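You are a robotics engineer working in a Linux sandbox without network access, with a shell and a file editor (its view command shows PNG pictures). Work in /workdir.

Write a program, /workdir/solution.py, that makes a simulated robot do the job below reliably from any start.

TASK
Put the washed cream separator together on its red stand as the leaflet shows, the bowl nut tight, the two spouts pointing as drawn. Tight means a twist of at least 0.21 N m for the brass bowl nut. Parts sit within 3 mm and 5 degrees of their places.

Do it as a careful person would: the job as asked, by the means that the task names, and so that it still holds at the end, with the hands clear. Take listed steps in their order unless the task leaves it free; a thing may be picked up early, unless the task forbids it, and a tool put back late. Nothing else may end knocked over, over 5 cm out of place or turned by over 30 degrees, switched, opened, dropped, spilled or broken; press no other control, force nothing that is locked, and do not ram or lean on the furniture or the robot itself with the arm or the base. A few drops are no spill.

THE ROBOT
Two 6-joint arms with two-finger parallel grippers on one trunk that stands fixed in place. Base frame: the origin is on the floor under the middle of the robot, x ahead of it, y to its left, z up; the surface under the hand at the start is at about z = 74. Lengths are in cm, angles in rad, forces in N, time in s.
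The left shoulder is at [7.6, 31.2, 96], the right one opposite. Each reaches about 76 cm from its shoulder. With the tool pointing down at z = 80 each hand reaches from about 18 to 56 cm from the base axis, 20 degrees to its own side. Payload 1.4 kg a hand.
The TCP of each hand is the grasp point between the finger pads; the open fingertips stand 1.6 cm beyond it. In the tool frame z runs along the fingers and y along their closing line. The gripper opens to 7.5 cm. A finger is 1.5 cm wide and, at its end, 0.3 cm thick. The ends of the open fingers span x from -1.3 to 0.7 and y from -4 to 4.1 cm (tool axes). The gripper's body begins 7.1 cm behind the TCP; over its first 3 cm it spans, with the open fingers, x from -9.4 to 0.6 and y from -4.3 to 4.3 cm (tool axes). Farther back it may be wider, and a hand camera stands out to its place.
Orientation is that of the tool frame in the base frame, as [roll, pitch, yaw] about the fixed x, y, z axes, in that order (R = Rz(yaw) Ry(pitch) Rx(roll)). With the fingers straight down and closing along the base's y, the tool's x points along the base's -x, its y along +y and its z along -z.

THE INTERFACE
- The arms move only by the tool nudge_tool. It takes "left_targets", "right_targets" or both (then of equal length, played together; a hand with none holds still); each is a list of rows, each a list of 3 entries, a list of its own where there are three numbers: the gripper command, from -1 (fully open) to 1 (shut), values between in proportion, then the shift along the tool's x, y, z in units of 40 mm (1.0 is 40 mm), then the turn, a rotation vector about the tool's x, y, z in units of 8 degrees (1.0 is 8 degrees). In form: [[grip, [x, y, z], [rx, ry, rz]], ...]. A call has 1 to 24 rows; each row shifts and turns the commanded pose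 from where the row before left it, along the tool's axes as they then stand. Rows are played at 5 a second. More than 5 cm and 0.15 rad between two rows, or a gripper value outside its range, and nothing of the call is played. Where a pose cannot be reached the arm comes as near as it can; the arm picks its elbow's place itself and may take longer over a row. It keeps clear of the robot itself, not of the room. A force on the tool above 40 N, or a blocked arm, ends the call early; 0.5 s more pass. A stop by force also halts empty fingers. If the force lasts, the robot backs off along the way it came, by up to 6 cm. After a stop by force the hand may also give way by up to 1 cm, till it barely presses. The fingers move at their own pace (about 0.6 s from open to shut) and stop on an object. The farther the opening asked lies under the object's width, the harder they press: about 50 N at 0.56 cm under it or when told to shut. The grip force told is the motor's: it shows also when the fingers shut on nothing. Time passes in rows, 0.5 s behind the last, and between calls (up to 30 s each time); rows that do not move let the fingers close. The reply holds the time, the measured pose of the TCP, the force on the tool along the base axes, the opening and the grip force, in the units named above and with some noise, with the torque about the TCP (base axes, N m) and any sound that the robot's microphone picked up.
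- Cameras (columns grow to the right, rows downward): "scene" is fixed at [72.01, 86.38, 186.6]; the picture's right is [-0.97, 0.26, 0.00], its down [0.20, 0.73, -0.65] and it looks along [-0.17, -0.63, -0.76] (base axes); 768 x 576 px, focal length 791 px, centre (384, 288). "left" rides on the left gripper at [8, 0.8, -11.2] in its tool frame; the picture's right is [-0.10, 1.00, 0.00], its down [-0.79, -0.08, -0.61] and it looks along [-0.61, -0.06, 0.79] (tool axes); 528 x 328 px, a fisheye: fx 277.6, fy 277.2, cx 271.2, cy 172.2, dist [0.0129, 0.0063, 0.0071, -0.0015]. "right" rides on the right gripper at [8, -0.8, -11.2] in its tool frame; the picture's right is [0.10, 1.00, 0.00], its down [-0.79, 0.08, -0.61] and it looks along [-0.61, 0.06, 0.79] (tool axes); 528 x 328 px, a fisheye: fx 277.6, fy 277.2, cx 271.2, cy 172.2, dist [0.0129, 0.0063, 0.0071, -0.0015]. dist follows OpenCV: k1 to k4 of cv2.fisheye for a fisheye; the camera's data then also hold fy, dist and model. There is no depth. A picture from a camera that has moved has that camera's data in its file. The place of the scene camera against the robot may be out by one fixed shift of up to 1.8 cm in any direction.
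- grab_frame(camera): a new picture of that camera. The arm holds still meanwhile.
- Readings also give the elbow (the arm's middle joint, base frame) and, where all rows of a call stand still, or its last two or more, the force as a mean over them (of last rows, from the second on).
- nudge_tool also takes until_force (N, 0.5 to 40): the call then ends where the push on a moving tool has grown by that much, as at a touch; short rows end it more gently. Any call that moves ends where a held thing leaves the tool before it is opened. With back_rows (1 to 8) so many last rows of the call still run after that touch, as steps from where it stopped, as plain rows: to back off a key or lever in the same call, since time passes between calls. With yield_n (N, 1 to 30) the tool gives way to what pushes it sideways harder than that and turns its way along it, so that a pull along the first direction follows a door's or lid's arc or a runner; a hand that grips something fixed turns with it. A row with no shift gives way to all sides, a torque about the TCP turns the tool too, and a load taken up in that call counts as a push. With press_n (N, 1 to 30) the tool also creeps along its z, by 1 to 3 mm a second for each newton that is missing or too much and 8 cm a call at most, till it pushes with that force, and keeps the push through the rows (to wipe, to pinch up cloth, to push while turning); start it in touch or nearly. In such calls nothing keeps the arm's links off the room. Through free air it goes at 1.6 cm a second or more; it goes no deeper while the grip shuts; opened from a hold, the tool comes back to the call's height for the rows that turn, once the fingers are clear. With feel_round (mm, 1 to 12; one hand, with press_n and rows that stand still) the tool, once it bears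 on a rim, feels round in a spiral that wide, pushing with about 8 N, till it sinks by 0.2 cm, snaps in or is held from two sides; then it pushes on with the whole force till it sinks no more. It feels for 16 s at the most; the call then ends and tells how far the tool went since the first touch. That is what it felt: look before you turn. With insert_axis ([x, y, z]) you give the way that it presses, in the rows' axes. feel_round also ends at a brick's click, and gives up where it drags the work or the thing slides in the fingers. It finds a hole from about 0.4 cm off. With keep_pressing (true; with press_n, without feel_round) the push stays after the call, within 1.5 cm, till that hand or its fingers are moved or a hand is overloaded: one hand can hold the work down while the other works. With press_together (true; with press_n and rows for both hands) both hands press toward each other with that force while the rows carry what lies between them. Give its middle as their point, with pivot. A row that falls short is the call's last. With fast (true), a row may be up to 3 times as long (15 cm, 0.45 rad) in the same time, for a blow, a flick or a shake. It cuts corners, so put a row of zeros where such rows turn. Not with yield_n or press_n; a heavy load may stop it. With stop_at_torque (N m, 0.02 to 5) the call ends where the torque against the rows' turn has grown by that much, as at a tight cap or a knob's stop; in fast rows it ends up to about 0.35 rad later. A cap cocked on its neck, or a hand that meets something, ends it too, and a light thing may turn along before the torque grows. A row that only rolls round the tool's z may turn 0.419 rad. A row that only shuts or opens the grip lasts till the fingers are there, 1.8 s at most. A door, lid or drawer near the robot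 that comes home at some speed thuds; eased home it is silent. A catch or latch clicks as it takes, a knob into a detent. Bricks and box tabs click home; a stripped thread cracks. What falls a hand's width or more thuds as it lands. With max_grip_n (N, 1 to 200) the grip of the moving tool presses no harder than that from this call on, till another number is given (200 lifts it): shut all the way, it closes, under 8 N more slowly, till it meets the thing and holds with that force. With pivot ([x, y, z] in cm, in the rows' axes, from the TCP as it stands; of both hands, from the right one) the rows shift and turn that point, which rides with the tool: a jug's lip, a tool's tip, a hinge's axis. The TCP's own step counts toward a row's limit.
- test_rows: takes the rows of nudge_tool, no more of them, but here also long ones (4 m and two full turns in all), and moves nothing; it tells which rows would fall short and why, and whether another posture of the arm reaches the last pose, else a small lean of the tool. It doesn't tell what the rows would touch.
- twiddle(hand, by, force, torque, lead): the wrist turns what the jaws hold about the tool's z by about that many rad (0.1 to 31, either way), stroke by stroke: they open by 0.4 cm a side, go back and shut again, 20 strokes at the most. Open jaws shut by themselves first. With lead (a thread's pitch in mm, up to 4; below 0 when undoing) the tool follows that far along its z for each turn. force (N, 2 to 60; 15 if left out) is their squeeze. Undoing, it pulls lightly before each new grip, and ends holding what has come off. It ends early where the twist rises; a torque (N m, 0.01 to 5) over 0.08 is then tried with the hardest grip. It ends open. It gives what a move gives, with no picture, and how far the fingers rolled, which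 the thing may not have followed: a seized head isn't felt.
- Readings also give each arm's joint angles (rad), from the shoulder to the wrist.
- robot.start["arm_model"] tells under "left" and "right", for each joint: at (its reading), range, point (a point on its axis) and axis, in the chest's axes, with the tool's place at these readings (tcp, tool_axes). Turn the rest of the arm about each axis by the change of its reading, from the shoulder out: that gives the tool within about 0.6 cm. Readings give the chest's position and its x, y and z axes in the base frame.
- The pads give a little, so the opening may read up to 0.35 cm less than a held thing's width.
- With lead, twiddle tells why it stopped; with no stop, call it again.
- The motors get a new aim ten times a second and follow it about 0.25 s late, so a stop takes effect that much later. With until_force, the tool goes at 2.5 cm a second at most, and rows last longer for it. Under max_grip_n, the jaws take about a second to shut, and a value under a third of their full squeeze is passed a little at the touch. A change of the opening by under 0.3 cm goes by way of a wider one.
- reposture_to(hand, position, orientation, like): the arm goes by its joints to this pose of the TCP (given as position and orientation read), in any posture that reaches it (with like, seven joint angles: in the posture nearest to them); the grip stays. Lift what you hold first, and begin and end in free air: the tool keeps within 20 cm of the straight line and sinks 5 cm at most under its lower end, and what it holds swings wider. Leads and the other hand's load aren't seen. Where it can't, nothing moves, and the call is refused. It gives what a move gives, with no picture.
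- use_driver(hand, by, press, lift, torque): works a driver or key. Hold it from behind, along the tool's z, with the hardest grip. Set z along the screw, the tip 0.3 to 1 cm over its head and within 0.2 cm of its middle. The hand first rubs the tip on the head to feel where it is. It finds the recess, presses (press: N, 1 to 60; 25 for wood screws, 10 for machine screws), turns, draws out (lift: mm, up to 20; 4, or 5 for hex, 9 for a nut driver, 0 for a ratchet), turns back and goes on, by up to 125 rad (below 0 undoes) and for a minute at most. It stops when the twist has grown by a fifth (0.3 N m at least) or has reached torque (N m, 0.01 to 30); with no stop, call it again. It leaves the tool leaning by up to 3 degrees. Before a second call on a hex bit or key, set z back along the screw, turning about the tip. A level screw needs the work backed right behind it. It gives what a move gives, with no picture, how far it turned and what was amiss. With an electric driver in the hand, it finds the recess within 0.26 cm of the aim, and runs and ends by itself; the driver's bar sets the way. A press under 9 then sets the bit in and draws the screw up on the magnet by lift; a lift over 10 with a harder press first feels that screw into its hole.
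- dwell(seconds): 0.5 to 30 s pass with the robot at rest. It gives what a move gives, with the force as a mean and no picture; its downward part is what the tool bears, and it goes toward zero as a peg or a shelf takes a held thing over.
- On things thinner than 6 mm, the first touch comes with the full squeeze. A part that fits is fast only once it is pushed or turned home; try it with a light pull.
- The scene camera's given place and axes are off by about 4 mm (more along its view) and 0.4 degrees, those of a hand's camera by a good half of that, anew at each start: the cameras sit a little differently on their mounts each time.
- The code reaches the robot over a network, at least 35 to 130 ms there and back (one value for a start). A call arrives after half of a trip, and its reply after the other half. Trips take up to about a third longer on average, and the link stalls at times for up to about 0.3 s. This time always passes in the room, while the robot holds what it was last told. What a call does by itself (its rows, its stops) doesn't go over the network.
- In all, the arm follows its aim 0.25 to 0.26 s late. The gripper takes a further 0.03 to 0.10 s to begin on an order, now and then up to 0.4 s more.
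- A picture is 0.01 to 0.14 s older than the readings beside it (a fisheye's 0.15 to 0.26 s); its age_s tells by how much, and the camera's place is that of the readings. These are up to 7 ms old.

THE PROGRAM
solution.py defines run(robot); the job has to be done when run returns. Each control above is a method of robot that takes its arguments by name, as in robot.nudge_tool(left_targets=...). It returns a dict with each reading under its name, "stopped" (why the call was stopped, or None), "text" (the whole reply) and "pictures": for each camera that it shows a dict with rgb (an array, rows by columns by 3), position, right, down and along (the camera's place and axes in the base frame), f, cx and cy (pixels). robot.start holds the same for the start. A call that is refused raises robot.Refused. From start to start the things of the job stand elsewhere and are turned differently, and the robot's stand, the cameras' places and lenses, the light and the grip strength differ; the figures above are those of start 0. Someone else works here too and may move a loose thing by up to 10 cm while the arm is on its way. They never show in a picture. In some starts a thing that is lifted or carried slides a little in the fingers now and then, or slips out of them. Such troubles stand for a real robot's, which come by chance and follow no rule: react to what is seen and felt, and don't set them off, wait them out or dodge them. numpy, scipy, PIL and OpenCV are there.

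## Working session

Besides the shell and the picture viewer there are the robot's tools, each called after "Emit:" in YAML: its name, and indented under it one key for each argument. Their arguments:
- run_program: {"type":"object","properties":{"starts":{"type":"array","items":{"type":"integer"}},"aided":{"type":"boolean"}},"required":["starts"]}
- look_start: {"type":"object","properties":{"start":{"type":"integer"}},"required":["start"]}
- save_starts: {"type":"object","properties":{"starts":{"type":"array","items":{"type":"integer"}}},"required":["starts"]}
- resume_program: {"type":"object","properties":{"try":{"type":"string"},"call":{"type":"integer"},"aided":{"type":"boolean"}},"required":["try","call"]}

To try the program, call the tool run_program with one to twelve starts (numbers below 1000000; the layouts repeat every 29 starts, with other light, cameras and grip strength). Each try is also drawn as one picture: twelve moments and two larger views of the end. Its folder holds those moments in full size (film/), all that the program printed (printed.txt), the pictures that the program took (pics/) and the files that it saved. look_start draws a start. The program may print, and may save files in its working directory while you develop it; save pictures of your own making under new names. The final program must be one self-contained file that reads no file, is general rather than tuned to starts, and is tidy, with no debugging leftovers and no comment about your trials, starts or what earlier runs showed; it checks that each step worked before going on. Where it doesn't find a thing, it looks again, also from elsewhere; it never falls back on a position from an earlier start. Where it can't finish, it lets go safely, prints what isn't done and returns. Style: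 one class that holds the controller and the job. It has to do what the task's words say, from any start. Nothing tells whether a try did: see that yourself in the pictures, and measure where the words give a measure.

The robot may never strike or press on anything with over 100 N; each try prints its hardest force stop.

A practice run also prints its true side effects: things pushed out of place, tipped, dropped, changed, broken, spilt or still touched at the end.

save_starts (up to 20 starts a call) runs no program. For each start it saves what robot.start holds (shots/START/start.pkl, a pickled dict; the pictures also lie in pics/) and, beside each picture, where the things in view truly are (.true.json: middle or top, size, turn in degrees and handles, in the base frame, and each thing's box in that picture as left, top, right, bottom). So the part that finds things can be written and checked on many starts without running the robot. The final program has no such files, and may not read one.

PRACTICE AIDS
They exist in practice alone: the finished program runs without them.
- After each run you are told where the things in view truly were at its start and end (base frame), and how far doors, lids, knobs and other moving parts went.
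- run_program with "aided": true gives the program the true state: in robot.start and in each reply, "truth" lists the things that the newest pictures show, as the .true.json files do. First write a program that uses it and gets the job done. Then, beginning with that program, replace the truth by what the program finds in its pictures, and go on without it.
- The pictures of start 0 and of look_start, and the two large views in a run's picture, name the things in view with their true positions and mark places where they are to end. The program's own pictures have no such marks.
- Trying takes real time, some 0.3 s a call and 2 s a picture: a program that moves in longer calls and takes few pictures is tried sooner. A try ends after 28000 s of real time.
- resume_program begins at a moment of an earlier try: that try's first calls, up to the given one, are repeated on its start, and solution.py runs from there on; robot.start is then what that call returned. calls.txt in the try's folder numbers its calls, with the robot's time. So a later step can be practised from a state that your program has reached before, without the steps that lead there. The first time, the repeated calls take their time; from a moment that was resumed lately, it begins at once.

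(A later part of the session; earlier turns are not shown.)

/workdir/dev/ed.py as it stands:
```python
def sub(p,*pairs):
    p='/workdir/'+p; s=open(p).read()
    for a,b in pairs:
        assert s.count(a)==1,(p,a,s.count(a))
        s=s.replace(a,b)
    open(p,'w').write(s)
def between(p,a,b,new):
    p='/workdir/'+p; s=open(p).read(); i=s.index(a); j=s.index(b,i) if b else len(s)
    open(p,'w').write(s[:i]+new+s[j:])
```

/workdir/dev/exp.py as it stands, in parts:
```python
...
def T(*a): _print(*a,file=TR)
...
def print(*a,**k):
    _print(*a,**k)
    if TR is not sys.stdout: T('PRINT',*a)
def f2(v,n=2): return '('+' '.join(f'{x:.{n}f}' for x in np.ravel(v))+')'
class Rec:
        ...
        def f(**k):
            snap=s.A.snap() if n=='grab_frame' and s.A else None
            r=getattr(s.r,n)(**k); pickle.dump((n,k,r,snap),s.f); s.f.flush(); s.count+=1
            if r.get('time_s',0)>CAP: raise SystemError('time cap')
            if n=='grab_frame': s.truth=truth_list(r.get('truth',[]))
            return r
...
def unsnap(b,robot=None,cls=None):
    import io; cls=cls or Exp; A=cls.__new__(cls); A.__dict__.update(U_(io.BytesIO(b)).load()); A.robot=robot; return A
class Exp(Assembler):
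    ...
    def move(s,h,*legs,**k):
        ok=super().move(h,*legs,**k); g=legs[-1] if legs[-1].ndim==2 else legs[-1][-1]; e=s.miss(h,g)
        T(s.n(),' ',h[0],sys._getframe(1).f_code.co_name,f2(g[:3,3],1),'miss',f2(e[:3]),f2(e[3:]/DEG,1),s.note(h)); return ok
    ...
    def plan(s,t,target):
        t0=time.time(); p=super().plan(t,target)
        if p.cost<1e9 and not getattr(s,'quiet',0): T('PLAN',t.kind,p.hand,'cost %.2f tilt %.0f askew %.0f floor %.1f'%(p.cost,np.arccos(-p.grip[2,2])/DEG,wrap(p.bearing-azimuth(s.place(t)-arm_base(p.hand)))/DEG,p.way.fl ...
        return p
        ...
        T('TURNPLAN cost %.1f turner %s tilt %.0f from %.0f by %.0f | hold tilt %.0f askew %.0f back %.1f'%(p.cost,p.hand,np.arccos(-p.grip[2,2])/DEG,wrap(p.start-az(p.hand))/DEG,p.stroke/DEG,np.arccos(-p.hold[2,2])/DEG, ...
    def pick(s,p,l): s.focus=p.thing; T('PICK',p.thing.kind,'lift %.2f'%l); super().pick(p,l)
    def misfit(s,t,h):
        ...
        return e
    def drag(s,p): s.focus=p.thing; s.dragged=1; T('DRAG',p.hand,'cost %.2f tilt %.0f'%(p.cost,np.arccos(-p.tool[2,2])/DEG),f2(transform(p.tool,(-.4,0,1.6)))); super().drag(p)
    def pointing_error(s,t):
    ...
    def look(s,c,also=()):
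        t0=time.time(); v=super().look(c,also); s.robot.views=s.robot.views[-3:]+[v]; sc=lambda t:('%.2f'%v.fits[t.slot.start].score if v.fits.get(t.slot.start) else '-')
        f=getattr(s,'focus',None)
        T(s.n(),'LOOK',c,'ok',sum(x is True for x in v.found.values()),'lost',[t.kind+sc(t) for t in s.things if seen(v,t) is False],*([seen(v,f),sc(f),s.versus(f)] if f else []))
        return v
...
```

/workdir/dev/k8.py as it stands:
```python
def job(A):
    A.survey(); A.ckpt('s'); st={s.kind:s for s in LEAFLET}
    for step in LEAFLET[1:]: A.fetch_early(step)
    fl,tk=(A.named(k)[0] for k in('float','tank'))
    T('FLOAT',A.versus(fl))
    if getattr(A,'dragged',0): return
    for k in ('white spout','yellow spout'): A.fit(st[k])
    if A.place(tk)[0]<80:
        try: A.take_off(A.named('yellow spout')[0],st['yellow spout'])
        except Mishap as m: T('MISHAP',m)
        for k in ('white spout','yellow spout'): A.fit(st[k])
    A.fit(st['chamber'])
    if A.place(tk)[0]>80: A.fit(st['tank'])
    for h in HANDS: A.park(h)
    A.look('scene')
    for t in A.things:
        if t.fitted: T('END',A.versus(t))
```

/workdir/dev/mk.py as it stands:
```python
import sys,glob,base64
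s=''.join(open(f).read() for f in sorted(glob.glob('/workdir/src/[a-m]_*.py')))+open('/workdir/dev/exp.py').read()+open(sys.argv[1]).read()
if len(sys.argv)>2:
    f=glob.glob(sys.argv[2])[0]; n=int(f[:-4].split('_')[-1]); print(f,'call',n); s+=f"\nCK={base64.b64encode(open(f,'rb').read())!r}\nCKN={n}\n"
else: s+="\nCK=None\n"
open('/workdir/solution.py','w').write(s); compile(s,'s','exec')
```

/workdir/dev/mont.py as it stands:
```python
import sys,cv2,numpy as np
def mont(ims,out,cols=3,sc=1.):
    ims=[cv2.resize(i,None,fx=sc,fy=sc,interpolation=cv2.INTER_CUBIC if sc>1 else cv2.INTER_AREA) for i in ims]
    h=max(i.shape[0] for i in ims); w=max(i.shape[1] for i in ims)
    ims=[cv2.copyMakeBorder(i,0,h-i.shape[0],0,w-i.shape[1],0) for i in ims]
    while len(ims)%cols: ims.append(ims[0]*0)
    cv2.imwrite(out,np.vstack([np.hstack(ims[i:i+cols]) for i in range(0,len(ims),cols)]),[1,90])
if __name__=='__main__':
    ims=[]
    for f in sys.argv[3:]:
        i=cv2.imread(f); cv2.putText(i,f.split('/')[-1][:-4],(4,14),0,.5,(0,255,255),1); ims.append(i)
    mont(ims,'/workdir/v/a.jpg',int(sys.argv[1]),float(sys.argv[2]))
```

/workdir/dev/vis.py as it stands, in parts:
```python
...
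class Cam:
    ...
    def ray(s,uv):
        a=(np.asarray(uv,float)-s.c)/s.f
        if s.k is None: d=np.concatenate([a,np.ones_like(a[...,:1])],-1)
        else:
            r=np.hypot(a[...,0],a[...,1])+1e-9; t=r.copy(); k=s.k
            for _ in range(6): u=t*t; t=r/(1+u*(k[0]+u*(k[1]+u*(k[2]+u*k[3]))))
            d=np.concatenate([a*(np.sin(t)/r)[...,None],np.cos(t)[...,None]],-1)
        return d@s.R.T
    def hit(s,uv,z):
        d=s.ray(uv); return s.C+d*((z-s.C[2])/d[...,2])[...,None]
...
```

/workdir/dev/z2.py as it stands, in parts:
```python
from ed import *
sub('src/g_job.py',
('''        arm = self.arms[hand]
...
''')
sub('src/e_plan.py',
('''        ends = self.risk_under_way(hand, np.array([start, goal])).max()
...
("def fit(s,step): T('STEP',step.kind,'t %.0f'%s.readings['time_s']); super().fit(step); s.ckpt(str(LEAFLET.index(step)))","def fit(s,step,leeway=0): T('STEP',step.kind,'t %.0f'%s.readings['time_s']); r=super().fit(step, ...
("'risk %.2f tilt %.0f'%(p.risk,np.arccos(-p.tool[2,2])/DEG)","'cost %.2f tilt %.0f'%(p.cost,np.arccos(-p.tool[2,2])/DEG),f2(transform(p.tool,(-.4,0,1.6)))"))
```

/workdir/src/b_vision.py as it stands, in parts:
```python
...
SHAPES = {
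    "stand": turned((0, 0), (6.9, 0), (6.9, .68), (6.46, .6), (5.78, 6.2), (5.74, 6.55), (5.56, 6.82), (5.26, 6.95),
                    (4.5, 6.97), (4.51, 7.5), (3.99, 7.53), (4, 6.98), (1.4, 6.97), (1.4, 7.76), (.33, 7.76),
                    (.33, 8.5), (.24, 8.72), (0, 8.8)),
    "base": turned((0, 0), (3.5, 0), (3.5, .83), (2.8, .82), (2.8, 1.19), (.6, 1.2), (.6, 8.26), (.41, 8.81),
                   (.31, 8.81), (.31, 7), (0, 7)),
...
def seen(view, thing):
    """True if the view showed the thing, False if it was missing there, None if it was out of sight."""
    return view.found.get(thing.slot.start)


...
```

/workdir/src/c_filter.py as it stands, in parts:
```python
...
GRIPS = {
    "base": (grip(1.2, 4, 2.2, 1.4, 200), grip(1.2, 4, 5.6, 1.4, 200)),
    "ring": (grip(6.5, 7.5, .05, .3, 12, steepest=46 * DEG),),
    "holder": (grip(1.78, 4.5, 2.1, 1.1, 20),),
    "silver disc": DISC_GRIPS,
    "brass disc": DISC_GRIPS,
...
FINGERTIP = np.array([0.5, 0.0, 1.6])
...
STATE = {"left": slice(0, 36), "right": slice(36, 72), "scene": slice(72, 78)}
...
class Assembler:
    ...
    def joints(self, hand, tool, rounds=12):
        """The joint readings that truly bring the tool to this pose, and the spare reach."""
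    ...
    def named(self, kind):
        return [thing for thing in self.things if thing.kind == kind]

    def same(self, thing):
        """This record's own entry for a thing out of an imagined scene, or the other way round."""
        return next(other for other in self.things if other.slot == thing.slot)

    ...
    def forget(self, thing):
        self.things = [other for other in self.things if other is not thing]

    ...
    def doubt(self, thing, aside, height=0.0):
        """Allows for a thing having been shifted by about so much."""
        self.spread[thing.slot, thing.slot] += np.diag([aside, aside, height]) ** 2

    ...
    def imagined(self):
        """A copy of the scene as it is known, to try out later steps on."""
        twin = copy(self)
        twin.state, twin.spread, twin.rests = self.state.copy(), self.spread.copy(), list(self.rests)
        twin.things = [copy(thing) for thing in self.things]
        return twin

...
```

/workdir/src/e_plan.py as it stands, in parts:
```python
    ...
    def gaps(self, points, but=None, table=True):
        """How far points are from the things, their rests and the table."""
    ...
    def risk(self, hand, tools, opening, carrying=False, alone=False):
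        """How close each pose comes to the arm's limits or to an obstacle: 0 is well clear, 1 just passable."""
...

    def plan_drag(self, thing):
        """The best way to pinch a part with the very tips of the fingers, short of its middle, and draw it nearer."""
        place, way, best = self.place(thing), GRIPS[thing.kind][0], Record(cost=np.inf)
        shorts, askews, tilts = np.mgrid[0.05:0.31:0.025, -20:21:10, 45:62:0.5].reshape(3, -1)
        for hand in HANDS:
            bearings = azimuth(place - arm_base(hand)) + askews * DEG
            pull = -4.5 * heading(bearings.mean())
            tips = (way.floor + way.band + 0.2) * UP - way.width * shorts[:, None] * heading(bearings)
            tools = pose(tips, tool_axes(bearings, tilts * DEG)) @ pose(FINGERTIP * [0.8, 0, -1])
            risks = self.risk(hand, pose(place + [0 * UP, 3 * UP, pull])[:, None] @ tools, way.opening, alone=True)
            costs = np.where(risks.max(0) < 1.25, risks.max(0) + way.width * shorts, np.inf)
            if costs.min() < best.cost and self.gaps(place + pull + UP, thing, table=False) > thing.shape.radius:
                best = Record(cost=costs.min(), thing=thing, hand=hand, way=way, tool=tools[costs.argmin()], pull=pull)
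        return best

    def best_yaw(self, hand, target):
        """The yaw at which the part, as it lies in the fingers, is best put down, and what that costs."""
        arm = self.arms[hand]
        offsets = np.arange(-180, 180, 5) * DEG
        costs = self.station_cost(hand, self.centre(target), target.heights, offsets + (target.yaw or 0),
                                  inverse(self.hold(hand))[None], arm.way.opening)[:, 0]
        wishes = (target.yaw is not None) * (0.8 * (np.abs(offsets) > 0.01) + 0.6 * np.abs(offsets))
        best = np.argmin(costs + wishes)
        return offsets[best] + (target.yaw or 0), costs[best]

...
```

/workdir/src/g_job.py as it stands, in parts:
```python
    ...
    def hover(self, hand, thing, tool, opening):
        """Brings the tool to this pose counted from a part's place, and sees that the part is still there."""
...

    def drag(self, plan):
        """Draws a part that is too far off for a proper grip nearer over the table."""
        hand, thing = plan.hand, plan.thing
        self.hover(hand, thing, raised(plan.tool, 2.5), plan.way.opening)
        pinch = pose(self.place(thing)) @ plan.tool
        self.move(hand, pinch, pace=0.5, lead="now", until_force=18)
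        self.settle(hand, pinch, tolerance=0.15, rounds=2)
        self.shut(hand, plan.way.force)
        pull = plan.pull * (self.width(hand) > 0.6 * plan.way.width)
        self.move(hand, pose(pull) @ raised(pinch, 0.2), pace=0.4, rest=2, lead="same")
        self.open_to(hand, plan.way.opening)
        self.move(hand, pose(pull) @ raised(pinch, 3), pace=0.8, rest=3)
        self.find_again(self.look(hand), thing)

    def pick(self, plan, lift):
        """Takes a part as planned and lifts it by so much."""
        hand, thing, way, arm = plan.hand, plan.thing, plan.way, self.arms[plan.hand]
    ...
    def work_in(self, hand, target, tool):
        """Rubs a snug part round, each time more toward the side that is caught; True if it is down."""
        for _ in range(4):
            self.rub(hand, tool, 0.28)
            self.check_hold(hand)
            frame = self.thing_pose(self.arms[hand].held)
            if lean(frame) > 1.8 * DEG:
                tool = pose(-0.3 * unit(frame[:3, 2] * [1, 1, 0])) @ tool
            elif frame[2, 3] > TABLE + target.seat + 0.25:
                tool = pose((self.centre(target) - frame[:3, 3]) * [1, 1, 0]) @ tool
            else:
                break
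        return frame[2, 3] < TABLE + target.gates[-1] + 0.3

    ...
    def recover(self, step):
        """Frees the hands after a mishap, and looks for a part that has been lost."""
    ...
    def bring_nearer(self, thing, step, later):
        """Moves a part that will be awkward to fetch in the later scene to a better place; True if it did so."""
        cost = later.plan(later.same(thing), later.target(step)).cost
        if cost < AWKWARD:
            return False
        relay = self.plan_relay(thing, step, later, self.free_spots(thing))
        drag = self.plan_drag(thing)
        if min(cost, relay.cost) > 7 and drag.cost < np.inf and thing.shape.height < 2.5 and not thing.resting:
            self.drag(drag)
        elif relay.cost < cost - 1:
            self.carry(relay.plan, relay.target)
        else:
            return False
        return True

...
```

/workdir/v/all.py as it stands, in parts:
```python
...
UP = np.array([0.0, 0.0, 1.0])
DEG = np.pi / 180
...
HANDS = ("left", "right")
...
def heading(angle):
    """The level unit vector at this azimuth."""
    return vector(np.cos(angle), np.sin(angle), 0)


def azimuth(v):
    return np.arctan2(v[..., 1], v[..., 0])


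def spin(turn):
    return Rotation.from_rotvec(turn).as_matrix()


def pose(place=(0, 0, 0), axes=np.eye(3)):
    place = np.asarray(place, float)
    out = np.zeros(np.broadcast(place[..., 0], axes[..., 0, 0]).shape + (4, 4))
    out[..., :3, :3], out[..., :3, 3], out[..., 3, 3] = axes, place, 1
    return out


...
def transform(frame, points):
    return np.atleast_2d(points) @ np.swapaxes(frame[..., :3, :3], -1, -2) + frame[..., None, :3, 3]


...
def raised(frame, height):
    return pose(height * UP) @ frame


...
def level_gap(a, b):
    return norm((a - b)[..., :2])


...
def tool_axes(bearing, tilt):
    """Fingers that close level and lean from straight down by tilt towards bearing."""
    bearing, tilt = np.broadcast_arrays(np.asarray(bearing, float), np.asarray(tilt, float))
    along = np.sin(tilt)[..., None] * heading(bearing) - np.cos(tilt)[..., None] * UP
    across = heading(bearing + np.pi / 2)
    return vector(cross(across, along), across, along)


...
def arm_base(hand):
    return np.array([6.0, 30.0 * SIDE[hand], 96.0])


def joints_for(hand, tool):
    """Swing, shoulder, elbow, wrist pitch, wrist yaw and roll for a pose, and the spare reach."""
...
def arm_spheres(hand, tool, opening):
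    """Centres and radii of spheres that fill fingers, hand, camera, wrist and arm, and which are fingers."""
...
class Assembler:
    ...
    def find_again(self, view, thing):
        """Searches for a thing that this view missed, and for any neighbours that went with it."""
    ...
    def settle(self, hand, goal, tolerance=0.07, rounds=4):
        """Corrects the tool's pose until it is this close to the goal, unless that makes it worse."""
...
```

```bash
cd /workdir/dev; grep -n "float\|PRINT\|MISHAP" ../runs/032_start13/trace.txt | cut -c1-200 | head; grep -n "PRINT\|MISHAP\|^PICK\|^POINT" ../runs/032_start1[579]/trace.txt | cut -c1-200; cat > z3.py <<'EOF'
from lib import *
A=unsnap(open(glob.glob('../runs/032_start13/ck_s_*')[0],'rb').read(),None,Assembler)
thing=A.named('float')[0]; self=A
print(A.place(thing),[(t.kind,A.place(t)) for t in A.things if level_gap(A.place(t),A.place(thing))<22])
place, way = self.place(thing), GRIPS[thing.kind][0]
shorts, askews, tilts = np.mgrid[0.05:0.31:0.025, -20:21:10, 45:62:0.5].reshape(3, -1)
for hand in HANDS:
    bearings = azimuth(place - arm_base(hand)) + askews * DEG
    pull = -4.5 * heading(bearings.mean())
    tips = (way.floor + way.band + 0.2) * UP - way.width * shorts[:, None] * heading(bearings)
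    tools = pose(tips, tool_axes(bearings, tilts * DEG)) @ pose(FINGERTIP * [0.8, 0, -1])
    risks = self.risk(hand, pose(place + [0 * UP, 3 * UP, pull])[:, None] @ tools, way.opening, alone=True)
    print(hand,self.gaps(place + pull + UP, thing, table=False))
    for s in np.unique(shorts):
        i=np.flatnonzero(shorts==s); j=i[risks.max(0)[i].argmin()]; print('%.2f'%(s*5.2),askews[j],tilts[j],risks[:,j])
print(SHAPES['float'].__dict__.keys(), SHAPES['float'].height)
EOF
python z3.py; grep -n '"float"' ../src/b_vision.py
```

```text
46:PLAN float right cost 25.02 tilt 63 askew 14 floor 0.8 (-0.7 -0.0 2.0) 0.1s
48:RELAY float 10 cost 25.4 (37 14 74) 1s
51:FLOAT float(72.34 1.81 74.01) TRUE(-0.34 0.19 -0.01) tilt0
330:PRINT calls 233 real 359 cpu 37 MB 332
../runs/032_start15/trace.txt:56:PICK white spout lift 2.50
../runs/032_start15/trace.txt:95:POINT 0.1 stand 179.8±0.7 white spout(52.66 3.30 80.99) yaw89.9±0.7 TRUE(0.34 -0.35 0.01) tilt0 yaw90.0
../runs/032_start15/trace.txt:101:PICK yellow spout lift 2.50
../runs/032_start15/trace.txt:145:POINT 34.8 stand 179.8±0.7 yellow spout(52.73 3.21 86.99) yaw-125.0±0.6 TRUE(0.31 -0.27 0.01) tilt0 yaw-125.0
../runs/032_start15/trace.txt:147:PICK yellow spout lift 5.60
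../runs/032_start15/trace.txt:200:POINT 0.2 stand 179.8±0.7 yellow spout(52.84 3.24 87.01) yaw-90.0±0.8 TRUE(0.31 -0.39 -0.01) tilt0 yaw-89.0
../runs/032_start15/trace.txt:202:POINT 0.2 stand 179.8±0.7 yellow spout(52.84 3.24 87.01) yaw-90.0±0.8 TRUE(0.31 -0.39 -0.01) tilt0 yaw-89.0
../runs/032_start15/trace.txt:203:POINT 0.7 stand 179.8±0.7 white spout(52.80 3.27 81.01) yaw90.5±0.7 TRUE(0.25 -0.42 -0.01) tilt0 yaw91.0
../runs/032_start15/trace.txt:207:PICK yellow spout lift 5.60
../runs/032_start15/trace.txt:235:POINT 0.6 stand 179.8±0.7 white spout(52.90 3.23 81.01) yaw90.4±0.7 TRUE(0.15 -0.38 -0.01) tilt0 yaw91.0
../runs/032_start15/trace.txt:238:PICK white spout lift 0.25
../runs/032_start15/trace.txt:259:POINT 0.4 stand 179.8±0.7 white spout(52.80 3.41 81.02) yaw89.4±0.7 TRUE(0.15 -0.45 -0.02) tilt0 yaw89.0
../runs/032_start15/trace.txt:265:PICK yellow spout lift 2.50
../runs/032_start15/trace.txt:306:POINT 0.9 stand 179.8±0.7 yellow spout(52.73 3.28 87.00) yaw-89.3±0.7 TRUE(0.22 -0.23 -0.00) tilt0 yaw-89.0
../runs/032_start15/trace.txt:308:POINT 0.9 stand 179.8±0.7 yellow spout(52.73 3.28 87.00) yaw-89.3±0.7 TRUE(0.22 -0.23 -0.00) tilt0 yaw-89.0
../runs/032_start15/trace.txt:309:POINT 0.9 stand 179.8±0.7 white spout(52.75 3.24 81.02) yaw89.0±0.7 TRUE(0.20 -0.29 -0.02) tilt0 yaw89.0
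../runs/032_start15/trace.txt:314:PICK chamber lift 2.50
../runs/032_start15/trace.txt:351:POINT 1.0 stand 179.8±0.7 yellow spout(52.79 3.32 87.00) yaw-89.2±0.7 TRUE(0.16 -0.27 -0.00) tilt0 yaw-89.0
../runs/032_start15/trace.txt:352:POINT 0.8 stand 179.8±0.7 white spout(52.83 3.34 81.01) yaw89.0±0.7 TRUE(0.13 -0.39 -0.01) tilt0 yaw89.0
../runs/032_start15/trace.txt:360:PRINT calls 256 real 376 cpu 35 MB 283
../runs/032_start17/trace.txt:54:PICK white spout lift 2.50
../runs/032_start17/trace.txt:99:POINT 0.6 stand 180.0±0.7 white spout(53.73 2.45 81.03) yaw89.4±0.7 TRUE(-0.78 0.50 -0.03) tilt0 yaw89.0
../runs/032_start17/trace.txt:105:PICK yellow spout lift 2.50
../runs/032_start17/trace.txt:148:POINT 0.3 stand 180.0±0.7 yellow spout(54.01 2.70 87.00) yaw-89.7±0.8 TRUE(-0.86 0.45 -0.00) tilt0 yaw-91.0
../runs/032_start17/trace.txt:150:POINT 0.3 stand 180.0±0.7 yellow spout(54.01 2.70 87.00) yaw-89.7±0.8 TRUE(-0.86 0.45 -0.00) tilt0 yaw-91.0
../runs/032_start17/trace.txt:154:POINT 1.5 stand 180.0±0.7 white spout(54.04 2.70 81.03) yaw91.5±1.0 TRUE(-0.94 0.35 -0.03) tilt0 yaw90.0
../runs/032_start17/trace.txt:159:PICK chamber lift 2.50
../runs/032_start17/trace.txt:202:POINT 0.5 stand 180.0±0.7 yellow spout(53.87 2.64 87.00) yaw-89.5±0.8 TRUE(-1.07 0.41 0.00) tilt0 yaw-90.0
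../runs/032_start17/trace.txt:203:POINT 0.3 stand 180.0±0.7 white spout(53.94 2.62 81.04) yaw90.3±0.7 TRUE(-0.99 0.33 -0.04) tilt0 yaw89.0
../runs/032_start17/trace.txt:209:PICK tank lift 2.50
../runs/032_start17/trace.txt:270:PRINT calls 192 real 326 cpu 34 MB 354
../runs/032_start19/trace.txt:56:PICK white spout lift 2.50
../runs/032_start19/trace.txt:92:POINT 0.1 stand 180.6±0.7 white spout(52.75 2.78 80.98) yaw90.6±0.7 TRUE(0.25 0.17 0.02) tilt0 yaw90.0
../runs/032_start19/trace.txt:98:PICK yellow spout lift 2.50
../runs/032_start19/trace.txt:137:POINT 0.1 stand 180.6±0.7 yellow spout(52.72 2.76 86.94) yaw-89.3±0.7 TRUE(0.28 0.09 0.06) tilt0 yaw-90.0
../runs/032_start19/trace.txt:139:POINT 0.1 stand 180.6±0.7 yellow spout(52.72 2.76 86.94) yaw-89.3±0.7 TRUE(0.28 0.09 0.06) tilt0 yaw-90.0
../runs/032_start19/trace.txt:143:POINT 0.7 stand 180.6±0.7 white spout(52.75 2.84 80.97) yaw91.4±1.0 TRUE(0.25 0.11 0.03) tilt0 yaw90.0
../runs/032_start19/trace.txt:147:PICK yellow spout lift 5.60
../runs/032_start19/trace.txt:176:POINT 0.1 stand 180.2±0.7 white spout(52.73 2.68 80.98) yaw90.0±0.7 TRUE(0.27 0.17 0.02) tilt0 yaw90.0
../runs/032_start19/trace.txt:182:PICK yellow spout lift 2.50
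../runs/032_start19/trace.txt:231:POINT 0.1 stand 180.4±0.7 yellow spout(52.68 2.50 86.91) yaw-89.5±0.7 TRUE(0.22 0.35 0.09) tilt0 yaw-90.0
../runs/032_start19/trace.txt:233:POINT 0.1 stand 180.4±0.7 yellow spout(52.68 2.50 86.91) yaw-89.5±0.7 TRUE(0.22 0.35 0.09) tilt0 yaw-90.0
../runs/032_start19/trace.txt:237:POINT 1.4 stand 180.4±0.7 white spout(52.76 2.48 80.98) yaw91.8±1.0 TRUE(0.24 0.37 0.02) tilt0 yaw90.0
../runs/032_start19/trace.txt:242:PICK chamber lift 2.50
../runs/032_start19/trace.txt:278:POINT 0.3 stand 180.4±0.7 yellow spout(52.75 2.51 86.95) yaw-89.3±0.7 TRUE(0.25 0.44 0.05) tilt0 yaw-90.0
../runs/032_start19/trace.txt:279:POINT 1.7 stand 180.4±0.7 white spout(52.81 2.50 80.98) yaw92.1±0.9 TRUE(0.19 0.35 0.02) tilt0 yaw90.0
../runs/032_start19/trace.txt:287:PRINT calls 194 real 297 cpu 29 MB 300
[72.34  1.82 74.01] [('stand', array([58.26,  7.72, 74.02])), ('float', array([72.34,  1.82, 74.01])), ('chamber', array([66.29, -9.76, 73.98])), ('hood', array([63.72, 20.84, 73.99])), ('base', array([74.01, 11.72, 73.99]))]
left 3.861670732498169
0.26 -10.0 45.0 [2.83 2.88 3.  ]
0.39 0.0 48.0 [2.17 2.2  3.07]
0.52 0.0 48.5 [2.03 2.06 3.  ]
0.65 0.0 47.0 [2.21 2.25 2.91]
0.78 0.0 46.5 [2.23 2.28 2.83]
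0.91 0.0 46.0 [2.26 2.3  2.77]
1.04 0.0 46.5 [2.11 2.16 2.67]
1.17 0.0 45.5 [2.22 2.27 2.6 ]
1.30 0.0 45.0 [2.24 2.3  2.51]
1.43 0.0 45.0 [2.19 2.24 2.43]
1.56 0.0 45.0 [2.13 2.18 2.53]
right 4.050000190734863
0.26 0.0 55.0 [2.2  2.18 2.23]
0.39 10.0 60.0 [1.87 1.8  1.89]
0.52 10.0 56.0 [2.06 2.02 2.09]
0.65 0.0 54.5 [2.09 2.07 2.09]
0.78 20.0 58.5 [2.02 1.96 2.03]
0.91 0.0 57.5 [1.61 1.55 2.09]
1.04 0.0 53.5 [2.06 2.04 2.09]
1.17 10.0 55.0 [1.96 1.96 2.09]
1.30 0.0 56.5 [1.55 1.51 2.09]
1.43 0.0 54.5 [1.97 1.97 2.03]
1.56 10.0 59.5 [1.72 1.23 1.89]
dict_keys(['profile', 'sides', 'rims', 'gaps', 'radius', 'height', 'slender']) 2.0
43:    "float": turned((0, 0), (2.38, 0), (2.57, .17), (2.6, 1.79), (2.42, 2), (0, 2)),
69:    ("white spout", "grey", 0), ("float", "orange", 0), ("brass disc", "brass", 2.8), ("base", "grey", 0),
```

```bash
cd /workdir/dev; cat >> z3.py <<'EOF'
hand='right'
for run in ('032_start13/ck_s_*','030_start13/ck_0_*'):
  A=self=unsnap(open(glob.glob('../runs/'+run)[0],'rb').read(),None,Assembler); thing=A.named('float')[0]
  if run[:3]=='030': A.state[thing.slot]=(71.76,2.54,74)
  place=A.place(thing); print(run,A.state[STATE[hand]][:15]/np.r_[[DEG]*6,[1]*9])
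  for short in (.3,.9,1.5):
    for tilt in (50,53,55,57,59,61,63):
        b=azimuth(place-arm_base(hand))
        tool=pose(place+1.7*UP-short*heading(b),tool_axes(b,tilt*DEG))@pose(FINGERTIP*[.8,0,-1])
        j,sp=A.joints(hand,tool,rounds=4); j2,_=A.joints(hand,tool); c,r,f=arm_spheres(hand,tool,6.6); g=A.gaps(c)-r
        print(short,tilt,'bend %.2f %.2f spare %.2f true %.2f'%(j[2],j2[2],sp,joints_for(hand,tool)[1]),'finger %.2f body %.2f'%(g[f].min(),g[~f].min()),np.flatnonzero(~f)[g[~f].argmin()]-f.sum(),'risk %.2f'%A.risk(hand,tool[None],6.6,alone=True)[0])
EOF
python z3.py | tail -44
```

```text
032_start13/ck_s_* [ 0.09  0.15 -0.09 -0.88  1.49 -0.35  0.    0.   -0.   -0.    0.01  0.   -0.12 -0.63  0.13]
0.3 50 bend -0.03 -0.03 spare -3.39 true -2.61 finger 0.75 body 1.36 20 risk 2.91
0.3 53 bend -0.03 -0.03 spare -2.42 true -1.63 finger 0.72 body 1.25 20 risk 2.46
0.3 55 bend -0.03 -0.03 spare -1.81 true -1.01 finger 0.65 body 0.70 20 risk 2.18
0.3 57 bend -0.03 -0.03 spare -1.23 true -0.43 finger 0.51 body 0.16 20 risk 1.97
0.3 59 bend 0.06 0.06 spare -0.68 true 0.12 finger 0.30 body -0.39 20 risk 1.76
0.3 61 bend 0.19 0.19 spare -0.17 true 0.63 finger 0.13 body -0.94 20 risk 1.96
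0.3 63 bend 0.33 0.33 spare 0.30 true 1.10 finger -0.08 body -1.48 20 risk 2.32
0.9 50 bend -0.03 -0.03 spare -2.79 true -2.01 finger 0.63 body 1.71 20 risk 2.63
0.9 53 bend -0.03 -0.03 spare -1.82 true -1.03 finger 0.42 body 1.25 20 risk 2.19
0.9 55 bend -0.03 -0.03 spare -1.21 true -0.41 finger 0.35 body 0.70 20 risk 1.97
0.9 57 bend 0.08 0.08 spare -0.63 true 0.17 finger 0.24 body 0.16 20 risk 1.72
0.9 59 bend 0.21 0.21 spare -0.08 true 0.72 finger 0.07 body -0.39 20 risk 1.59
0.9 61 bend 0.36 0.36 spare 0.43 true 1.23 finger -0.06 body -0.94 20 risk 1.96
0.9 63 bend 0.45 0.45 spare 0.90 true 1.70 finger -0.16 body -1.48 20 risk 2.32
1.5 50 bend -0.03 -0.03 spare -2.19 true -1.41 finger 0.39 body 1.58 11 risk 2.36
1.5 53 bend -0.03 -0.03 spare -1.22 true -0.43 finger 0.17 body 1.25 20 risk 1.97
1.5 55 bend 0.09 0.09 spare -0.61 true 0.19 finger 0.10 body 0.70 20 risk 1.70
1.5 57 bend 0.23 0.23 spare -0.03 true 0.77 finger -0.05 body 0.16 20 risk 1.38
1.5 59 bend 0.38 0.38 spare 0.52 true 1.31 finger -0.21 body -0.39 20 risk 1.65
1.5 61 bend 0.47 0.47 spare 1.02 true 1.82 finger -0.37 body -0.94 20 risk 2.08
1.5 63 bend 0.54 0.54 spare 1.49 true 2.30 finger -0.54 body -1.48 20 risk 2.55
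030_start13/ck_0_* [-0.56  0.56  1.68 -1.27  1.84 -0.79  0.    0.   -0.01  0.01  0.01  0.   -1.14  0.17  0.39]
0.3 50 bend -0.17 -0.17 spare -4.38 true -2.40 finger 0.75 body 1.10 20 risk 3.35
0.3 53 bend -0.17 -0.17 spare -3.41 true -1.43 finger 0.75 body 1.15 20 risk 2.91
0.3 55 bend -0.17 -0.17 spare -2.80 true -0.81 finger 0.74 body 0.69 20 risk 2.64
0.3 57 bend -0.17 -0.17 spare -2.23 true -0.23 finger 0.61 body 0.14 20 risk 2.38
0.3 59 bend -0.02 -0.02 spare -1.69 true 0.32 finger 0.46 body -0.40 20 risk 2.13
0.3 61 bend 0.08 0.08 spare -1.18 true 0.83 finger 0.28 body -0.95 20 risk 1.96
0.3 63 bend 0.15 0.15 spare -0.72 true 1.30 finger 0.05 body -1.49 20 risk 2.33
0.9 50 bend -0.17 -0.17 spare -3.78 true -1.80 finger 0.71 body 1.45 20 risk 3.08
0.9 53 bend -0.17 -0.17 spare -2.81 true -0.83 finger 0.56 body 1.24 20 risk 2.64
0.9 55 bend -0.17 -0.17 spare -2.20 true -0.21 finger 0.45 body 0.69 20 risk 2.37
0.9 57 bend -0.01 -0.01 spare -1.63 true 0.37 finger 0.36 body 0.14 20 risk 2.10
0.9 59 bend 0.10 0.10 spare -1.09 true 0.92 finger 0.24 body -0.40 20 risk 1.86
0.9 61 bend 0.17 0.17 spare -0.59 true 1.43 finger 0.11 body -0.95 20 risk 1.96
0.9 63 bend 0.33 0.32 spare -0.12 true 1.90 finger -0.09 body -1.49 20 risk 2.33
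1.5 50 bend -0.17 -0.17 spare -3.18 true -1.20 finger 0.47 body 1.60 11 risk 2.81
1.5 53 bend -0.17 -0.17 spare -2.21 true -0.23 finger 0.31 body 1.24 20 risk 2.37
1.5 55 bend -0.01 -0.01 spare -1.61 true 0.39 finger 0.20 body 0.69 20 risk 2.09
1.5 57 bend 0.10 0.10 spare -1.03 true 0.97 finger 0.11 body 0.14 20 risk 1.83
1.5 59 bend 0.18 0.18 spare -0.49 true 1.52 finger -0.01 body -0.40 20 risk 1.60
1.5 61 bend 0.36 0.36 spare 0.01 true 2.03 finger -0.14 body -0.95 20 risk 1.96
1.5 63 bend 0.46 0.46 spare 0.47 true 2.50 finger -0.28 body -1.49 20 risk 2.33
```

```bash
cd /workdir/dev; cat > k9.py <<'EOF'
def options(A,thing,opening,rolls,tipfun):
    place=A.place(thing); hand='right'; b=azimuth(place-arm_base(hand)); pull=-4.5*heading(b); out=[]
    for roll in rolls:
        ask,tilt=np.mgrid[-30:31:10,45:76:2].reshape(2,-1)
        axes=tool_axes(b+ask*DEG,tilt*DEG)@spin(roll*DEG*UP)
        tools=pose((thing.shape.height+0.5)*UP+0.1*pull,axes)@pose(-tipfun(roll))
        r=A.risk(hand,pose(place+[0*UP,3*UP,pull,1.3*pull-0.8*UP])[:,None]@tools,opening,alone=True).max(0)
        i=r.argmin(); out.append((r[i],roll,ask[i],tilt[i],tools[i],pull)); T('  opt %.2f'%r[i],roll,ask[i],tilt[i])
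    return min(out,key=lambda o:o[0])
def job(A):
    fl=A.focus=A.named('float')[0]; h='right'
    for opening,rolls,tip,depth in ((0,(-90,-75,-60,-45,45,60,75,90),lambda r:FINGERTIP,1.3),(0,(-90,-75,-60,60,75,90),lambda r:FINGERTIP,2.5),(3,(-35,35),lambda r:FINGERTIP+[0,1.5*np.sign(r),0],1.3)):
        r,roll,ask,tilt,tool,pull=options(A,fl,opening,rolls,tip); T('TRY',r,roll,ask,tilt)
        if r>1.4 or getattr(A,'dry',0): continue
        A.hover(h,fl,raised(tool,2.5),opening)
        over=pose(A.place(fl))@tool
        A.settle(h,raised(over,1),tolerance=.2)
        A.move(h,raised(over,-depth),pace=.4,lead='now',rest=3); A.look(h)
        A.move(h,pose(pull*.4)@raised(over,-depth),pace=.4,lead='same',rest=3); A.look(h)
        A.move(h,pose(pull*.4)@raised(over,3),pace=.8,rest=3)
        A.doubt(fl,1.0); A.look(h); A.look('scene')
EOF
cat > z4.py <<'EOF'
from lib import *
exec(open('k9.py').read())
A=unsnap(open(glob.glob('../runs/032_start13/ck_s_*')[0],'rb').read(),None,Assembler); A.dry=1; job(A)
F=pose(axes=tool_axes(0,1.)@spin(.5*UP)); print(F[:3,1])
EOF
python z4.py; python mk.py k9.py '../runs/032_start13/ck_s_*'
```

```text
  opt 1.53 -90 30 51
  opt 1.38 -75 30 55
  opt 1.30 -60 30 59
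  opt 1.29 -45 10 61
  opt 1.30 45 0 61
  opt 1.94 60 10 59
  opt 1.73 75 -10 53
  opt 1.59 90 -30 51
TRY 1.287212896347046 -45 10 61
  opt 1.53 -90 30 51
  opt 1.38 -75 30 55
  opt 1.30 -60 30 59
  opt 1.94 60 10 59
  opt 1.73 75 -10 53
  opt 1.59 90 -30 51
TRY 1.3042918242225874 -60 30 59
  opt 1.56 -35 20 57
  opt 2.12 35 20 65
TRY 1.5568437258402508 -35 20 57
[0.26 0.88 0.4 ]
../runs/032_start13/ck_s_19.pkl call 19
```

```bash
cd /workdir/dev; cat > z4.py <<'EOF'
from lib import *
A=unsnap(open(glob.glob('../runs/032_start13/ck_s_*')[0],'rb').read(),None,Assembler); thing=A.named('float')[0]; place=A.place(thing)
for hand in HANDS:
  b=azimuth(place-arm_base(hand)); pull=-4.5*heading(b)
  for roll in (-110,-90,-75,-60,-45,45,60,75,90,110):
    ask,tilt=np.mgrid[-30:31:5,45:80:2].reshape(2,-1)
    axes=tool_axes(b+ask*DEG,tilt*DEG)@spin(roll*DEG*UP)
    tools=pose(place+(thing.shape.height+0.5)*UP+0.1*pull,axes)@pose(-FINGERTIP)
    r=A.risk(hand,tools,0,alone=True); i=r.argmin(); tool=tools[i]
    j,sp=A.joints(hand,tool,rounds=4); c,rr,f=arm_spheres(hand,tool,0); g=A.gaps(c)-rr
    print(hand,roll,ask[i],tilt[i],'risk %.2f'%r[i],j,'spare %.2f'%sp,'finger %.2f body %.2f'%(g[f].min(),g[~f].min()),np.flatnonzero(~f)[g[~f].argmin()]-f.sum(),A.risk(hand,pose(np.array([.5*pull,pull]))@tool,0,alone=True))
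EOF
python z4.py
```

```text
left -110 -20 53 risk 1.68 [-0.22  1.64  0.1   0.61 -0.44 -1.65] spare -0.46 finger 0.05 body -0.42 11 [2.9  7.03]
left -90 -5 45 risk 1.72 [-0.28  1.56  0.1   0.75 -0.17 -1.5 ] spare -0.79 finger 0.06 body -0.57 11 [2.53 5.  ]
left -75 -5 51 risk 1.64 [-0.28  1.5   0.23  0.54 -0.18 -1.26] spare 0.19 finger 0.35 body -0.46 11 [2.9  5.95]
left -60 0 49 risk 1.65 [-0.31  1.55  0.11  0.68 -0.09 -1.06] spare -0.50 finger 0.40 body -0.43 20 [2.37 4.32]
left -45 10 51 risk 1.54 [-0.36  1.5   0.17  0.6   0.08 -0.95] spare 0.04 finger 0.40 body -0.31 11 [2.3  5.54]
left 45 -10 51 risk 1.57 [-0.4   1.49  0.18  0.6  -0.15  0.82] spare 0.05 finger 0.40 body -0.35 9 [2.33 5.41]
left 60 0 51 risk 1.57 [-0.45  1.48  0.23  0.54  0.02  0.93] spare 0.13 finger 0.40 body -0.35 9 [2.6  5.22]
left 75 10 53 risk 1.49 [-0.5   1.54  0.17  0.53  0.2   1.06] spare 0.01 finger 0.35 body -0.10 9 [2.67 6.62]
left 90 15 53 risk 1.55 [-0.53  1.58  0.15  0.55  0.29  1.25] spare -0.29 finger 0.30 body -0.20 9 [2.7  7.03]
left 110 15 47 risk 1.77 [-0.52  1.56  0.15  0.68  0.26  1.57] spare -0.72 finger -0.13 body -0.65 9 [2.87 6.22]
right -110 30 57 risk 2.00 [ 0.38  1.44  0.52  0.28  0.46 -2.25] spare 1.41 finger -0.02 body -1.00 8 [2.1 2. ]
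right -90 30 55 risk 1.19 [ 0.4   1.47  0.38  0.43  0.43 -1.91] spare 0.59 finger 0.11 body 0.22 8 [1.1  1.26]
right -75 30 57 risk 1.24 [ 0.4   1.48  0.34  0.42  0.44 -1.63] spare 0.41 finger -0.06 body 0.17 11 [1.22 1.22]
right -60 25 59 risk 1.13 [ 0.42  1.46  0.37  0.34  0.37 -1.29] spare 0.52 finger 0.35 body 0.32 2 [0.99 0.72]
right -45 15 63 risk 0.86 [ 0.45  1.43  0.48  0.16  0.21 -0.89] spare 1.10 finger 0.40 body 0.81 5 [1.63 1.78]
right 45 5 65 risk 1.06 [0.37 1.48 0.4  0.14 0.12 0.73] spare 0.67 finger 0.40 body 0.45 9 [0.95 1.23]
right 60 10 65 risk 1.28 [0.34 1.55 0.28 0.2  0.23 0.94] spare 0.19 finger 0.35 body 0.20 9 [1.09 1.57]
right 75 10 63 risk 1.52 [0.33 1.58 0.25 0.25 0.23 1.19] spare 0.07 finger 0.15 body -0.28 9 [1.49 1.86]
right 90 -10 53 risk 1.09 [ 0.42  1.46  0.39  0.39 -0.14  1.67] spare 0.61 finger 0.30 body 0.40 6 [1.06 1.35]
right 110 -15 47 risk 1.41 [ 0.44  1.5   0.28  0.58 -0.21  2.11] spare 0.11 finger 0.03 body -0.11 0 [1.77 2.  ]
```

```bash
cd /workdir/dev; sed -i 's/-30:31:10,45:76:2/-30:31:5,45:76:1/; s/\[0\*UP,3\*UP,pull,1.3\*pull-0.8\*UP\]/[0*UP,3*UP,.5*pull]/; s/(3,(-35,35)/(2.4,(-45,-40,40,45)/; s/1.5\*np.sign(r)/1.2*np.sign(r)/; s/pose((thing.shape.height+0.5)\*UP+0.1\*pull,axes)/pose((thing.shape.height+0.5)*UP+0.15*pull+(opening>0)*np.sign(roll)*1.0*heading(b+np.pi\/2),axes)/' k9.py; cat > z5.py <<'EOF'
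from lib import *
exec(open('k9.py').read())
A=unsnap(open(glob.glob('../runs/032_start13/ck_s_*')[0],'rb').read(),None,Assembler); A.dry=1; job(A)
EOF
python z5.py; python mk.py k9.py '../runs/032_start13/ck_s_*'
```

```text
  opt 1.09 -90 30 54
  opt 1.18 -75 30 56
  opt 1.10 -60 25 59
  opt 1.19 -45 15 59
  opt 1.01 45 5 65
  opt 1.18 60 10 65
  opt 1.42 75 10 61
  opt 1.07 90 -10 53
TRY 1.0127564112345377 45 5 65
  opt 1.09 -90 30 54
  opt 1.18 -75 30 56
  opt 1.10 -60 25 59
  opt 1.18 60 10 65
  opt 1.42 75 10 61
  opt 1.07 90 -10 53
TRY 1.0666666666666667 90 -10 53
  opt 1.76 -45 30 56
  opt 1.76 -40 30 57
  opt 2.00 40 10 57
  opt 2.03 45 5 54
TRY 1.7567567607840977 -45 30 56
../runs/032_start13/ck_s_19.pkl call 19
```

Emit:
resume_program:
  try: "032_start13"
  call: 19
  aided: true

```text
start 13: the program ran to its end; ended at 79 s after 23 calls; force stops 0; side effects: none; picture: runs/033_start13/film.png
truly, at the start (base frame, cm): bowl base middle [73.7, 12.0, 78.4], turned -5.0 degrees; black sealing ring middle [43.9, 8.6, 75.6], turned -90.0 degrees; disc holder middle [39.6, -0.8, 76.3], turned -168.0 degrees; silver disc middle [40.9, 44.3, 77.7], turned -83.0 degrees; silver disc middle [42.0, 36.0, 77.7], turned -83.0 degrees; silver disc middle [44.1, 19.3, 77.7], turned -83.0 degrees; silver disc middle [49.2, 45.3, 77.7], turned -83.0 degrees; silver disc middle [50.3, 37.0, 77.7], turned -83.0 degrees; silver disc middle [51.4, 28.7, 77.7], turned -83.0 degrees; brass disc middle [43.0, 27.6, 78.2], turned -83.0 degrees; bowl hood middle [63.5, 21.1, 77.0], turned 167.0 degrees; white milk spout middle [67.7, 40.3, 77.3], turned 129.0 degrees; yellow cream spout middle [43.9, -21.6, 76.0], turned 84.0 degrees; blue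 float chamber middle [66.0, -9.5, 75.8], turned -90.0 degrees; orange float middle [72.0, 2.0, 75.0], turned 122.0 degrees; milk tank middle [71.5, -25.5, 78.2], turned -90.0 degrees
truly, at the end (base frame, cm): bowl base middle [73.7, 12.0, 78.4], turned -5.0 degrees; black sealing ring middle [43.9, 8.6, 75.6], turned -90.0 degrees; disc holder middle [39.6, -0.8, 76.3], turned -168.0 degrees; silver disc middle [40.9, 44.3, 77.7], turned -83.0 degrees; silver disc middle [42.0, 36.0, 77.7], turned -83.0 degrees; silver disc middle [44.1, 19.3, 77.7], turned -83.0 degrees; silver disc middle [49.2, 45.3, 77.7], turned -83.0 degrees; silver disc middle [50.3, 37.0, 77.7], turned -83.0 degrees; silver disc middle [51.4, 28.7, 77.7], turned -83.0 degrees; brass disc middle [43.0, 27.6, 78.2], turned -83.0 degrees; bowl hood middle [63.5, 21.1, 77.0], turned 167.0 degrees; white milk spout middle [67.7, 40.3, 77.3], turned 129.0 degrees; yellow cream spout middle [43.9, -21.6, 76.0], turned 84.0 degrees; blue float chamber middle [64.2, -10.5, 75.8], turned -88.0 degrees; orange float middle [70.8, 1.4, 75.0], turned 122.0 degrees; milk tank middle [71.5, -25.5, 78.2], turned -90.0 degrees
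calls 42 real 31 cpu 3 MB 207
```

```bash
cd /workdir/dev; grep -v "opt" ../runs/033_start13/trace.txt | cut -c1-220
```

```text
TRY 1.0127564112345377 45 5 65
    route risk 1.05 legs 1 top 100 0.1s
22   r travel (70.8 0.6 80.0) miss (-0.06 -0.14 -0.34) (-0.2 0.3 -0.3) F(-8 -3 2) Tz0.01/0.05 w0.0 g38.5 
23 LOOK right ok 3 lost [] True 0.64 float(72.31 1.91 74.00) TRUE(-0.31 0.09 -0.00) tilt0
24   r settle (70.8 0.7 78.5) miss (0.19 0.01 0.20) (0.4 -0.4 -0.2) F(-6 -3 3) Tz0.04/0.03 w0.0 g38.2 
25   r settle (70.8 0.7 78.5) miss (-0.05 -0.08 -0.05) (-0.1 -0.0 -0.0) F(-7 -3 2) Tz0.07/0.01 w0.0 g37.7 
26   r job (70.8 0.7 76.2) miss (-0.32 -0.15 -0.85) (-0.6 1.6 0.3) F(-7 -4 5) Tz0.04/0.04 w0.0 g38.3 
27 LOOK right ok 3 lost ['stand0.26'] True 0.60 float(72.36 1.92 73.98) TRUE(-0.26 0.18 0.02) tilt0
28   r job (69.1 -0.1 76.2) miss (-0.53 -0.28 -0.92) (-1.8 2.1 0.8) F(9 3 0) Tz0.06/0.04 w0.0 g38.5 
29 LOOK right ok 4 lost [] True 0.29 float(72.48 2.05 73.99) TRUE(-1.28 -0.45 0.01) tilt0
30   r job (69.1 -0.1 80.5) miss (0.05 -0.23 0.16) (-0.4 0.2 0.3) F(7 2 -3) Tz-0.04/0.01 w0.0 g38.2 
31 LOOK right ok 4 lost [] True 0.64 float(71.28 1.57 74.00) TRUE(-0.38 -0.07 0.00) tilt0
32 LOOK scene ok 19 lost [] True 0.72 float(71.28 1.54 74.00) TRUE(-0.38 -0.04 0.00) tilt0
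TRY 0.7666666348775228 90 -10 50
    route risk 0.69 legs 3 top 83 0.1s
33   r travel (69.6 0.4 80.0) miss (0.05 -0.23 -0.16) (-0.2 0.3 -0.5) F(-7 -4 2) Tz0.03/0.04 w0.0 g38.6 
34 LOOK right ok 3 lost ['chamber0.28'] True 0.70 float(71.26 1.50 74.01) TRUE(-0.36 0.00 -0.01) tilt0
35   r settle (69.6 0.4 78.5) miss (0.07 -0.11 -0.11) (0.1 -0.3 -0.1) F(0 0 1) Tz0.1/0.04 w0.0 g38.8 
36   r job (69.6 0.4 75.0) miss (-1.02 -0.55 -1.89) (-2.2 3.7 0.5) F(0 -0 6) Tz0.04/0.02 w0.0 g38.1 
37 LOOK right ok 1 lost [] None - float(71.36 1.57 74.01) TRUE(-0.36 0.03 -0.01) tilt0
38   r job (68.0 -0.4 75.0) miss (-1.30 -0.58 -1.94) (-2.3 4.7 0.7) F(6 3 3) Tz0.05/0.02 w0.0 g38.4 
39 LOOK right ok 1 lost [] None - float(71.21 1.45 74.01) TRUE(-0.41 0.05 -0.01) tilt0
40   r job (68.0 -0.4 80.5) miss (0.09 -0.24 0.27) (-0.0 -0.1 0.1) F(3 1 -2) Tz-0.02/-0.01 w0.0 g38.3 
41 LOOK right ok 3 lost ['chamber0.08'] True 0.68 float(71.13 1.35 74.01) TRUE(-0.33 0.05 -0.01) tilt0
42 LOOK scene ok 18 lost ['chamber0.19'] True 0.72 float(71.14 1.33 74.01) TRUE(-0.34 0.07 -0.01) tilt0
TRY 1.4566679729585594 -45 30 52
PRINT calls 42 real 31 cpu 3 MB 207
```

```bash
cd /workdir/dev; cat > z6.py <<'EOF'
from ed import *
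between('src/e_plan.py','    def plan_drag(','    def best_yaw(','''    def plan_drag(self, thing):
        """The best way to set the shut fingertips on a low part's top and draw it toward an arm.

        The hand is rolled, so that it can lean far out without its camera meeting the table.
        """
        place, others, best = self.place(thing), self.imagined(), Record(risk=np.inf)
        others.forget(others.same(thing))
        askews, tilts, rolls = np.mgrid[-30:31:5, 45:70, -45:46:90].reshape(3, -1) * DEG
        for hand in HANDS:
            bearing = azimuth(place - arm_base(hand))
            pull, axes = -3 * heading(bearing), tool_axes(bearing + askews, tilts) @ spin(rolls[:, None] * UP)
            tools = pose(thing.shape.height * UP + 0.2 * pull, axes) @ pose(-FINGERTIP)
            risks = others.risk(hand, pose(place + [0 * UP, 3 * UP, 0.8 * pull])[:, None] @ tools, 0, alone=True).max(0)
            if risks.min() < best.risk and others.gaps(place + pull + UP, table=False) > thing.shape.radius:
                best = Record(risk=risks.min(), thing=thing, hand=hand, tool=tools[risks.argmin()], pull=pull)
        return best

''')
between('src/g_job.py','    def drag(','    def pick(','''    def drag(self, plan):
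        """Draws a part that is too far off for a grip nearer over the table."""
        hand, thing = plan.hand, plan.thing
        self.hover(hand, thing, raised(plan.tool, 3), 0)
        touch = pose(self.place(thing)) @ plan.tool
        self.settle(hand, raised(touch, 1.5), tolerance=0.2)
        self.move(hand, raised(touch, -0.8), pace=0.4, rest=3, lead="now", until_force=18)
        self.move(hand, pose(plan.pull) @ raised(touch, -0.8), pace=0.4, rest=3, lead="same")
        self.move(hand, pose(plan.pull) @ raised(touch, 3.5), pace=0.8, rest=3)
        self.state[thing.slot] += 0.7 * plan.pull
        self.doubt(thing, 1.0)
        view = self.look(hand)
        if not seen(view, thing):
            self.find_again(view, thing)

''')
sub('src/g_job.py',('drag.cost < np.inf','drag.risk < 1.6'),
('''        for _ in range(4):
            try:
                self.recover(step)
                later''','''        for _ in range(6):
            try:
                self.recover(step)
                later'''))
sub('dev/exp.py',("'cost %.2f tilt %.0f'%(p.cost,np.arccos(-p.tool[2,2])/DEG),f2(transform(p.tool,(-.4,0,1.6)))","'risk %.2f tilt %.0f'%(p.risk,np.arccos(-p.tool[2,2])/DEG)"))
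EOF
python z6.py;  awk 'length>120{print FILENAME": "FNR}' ../src/*.py; python mk.py k8.py
```

```text
(no output)
```

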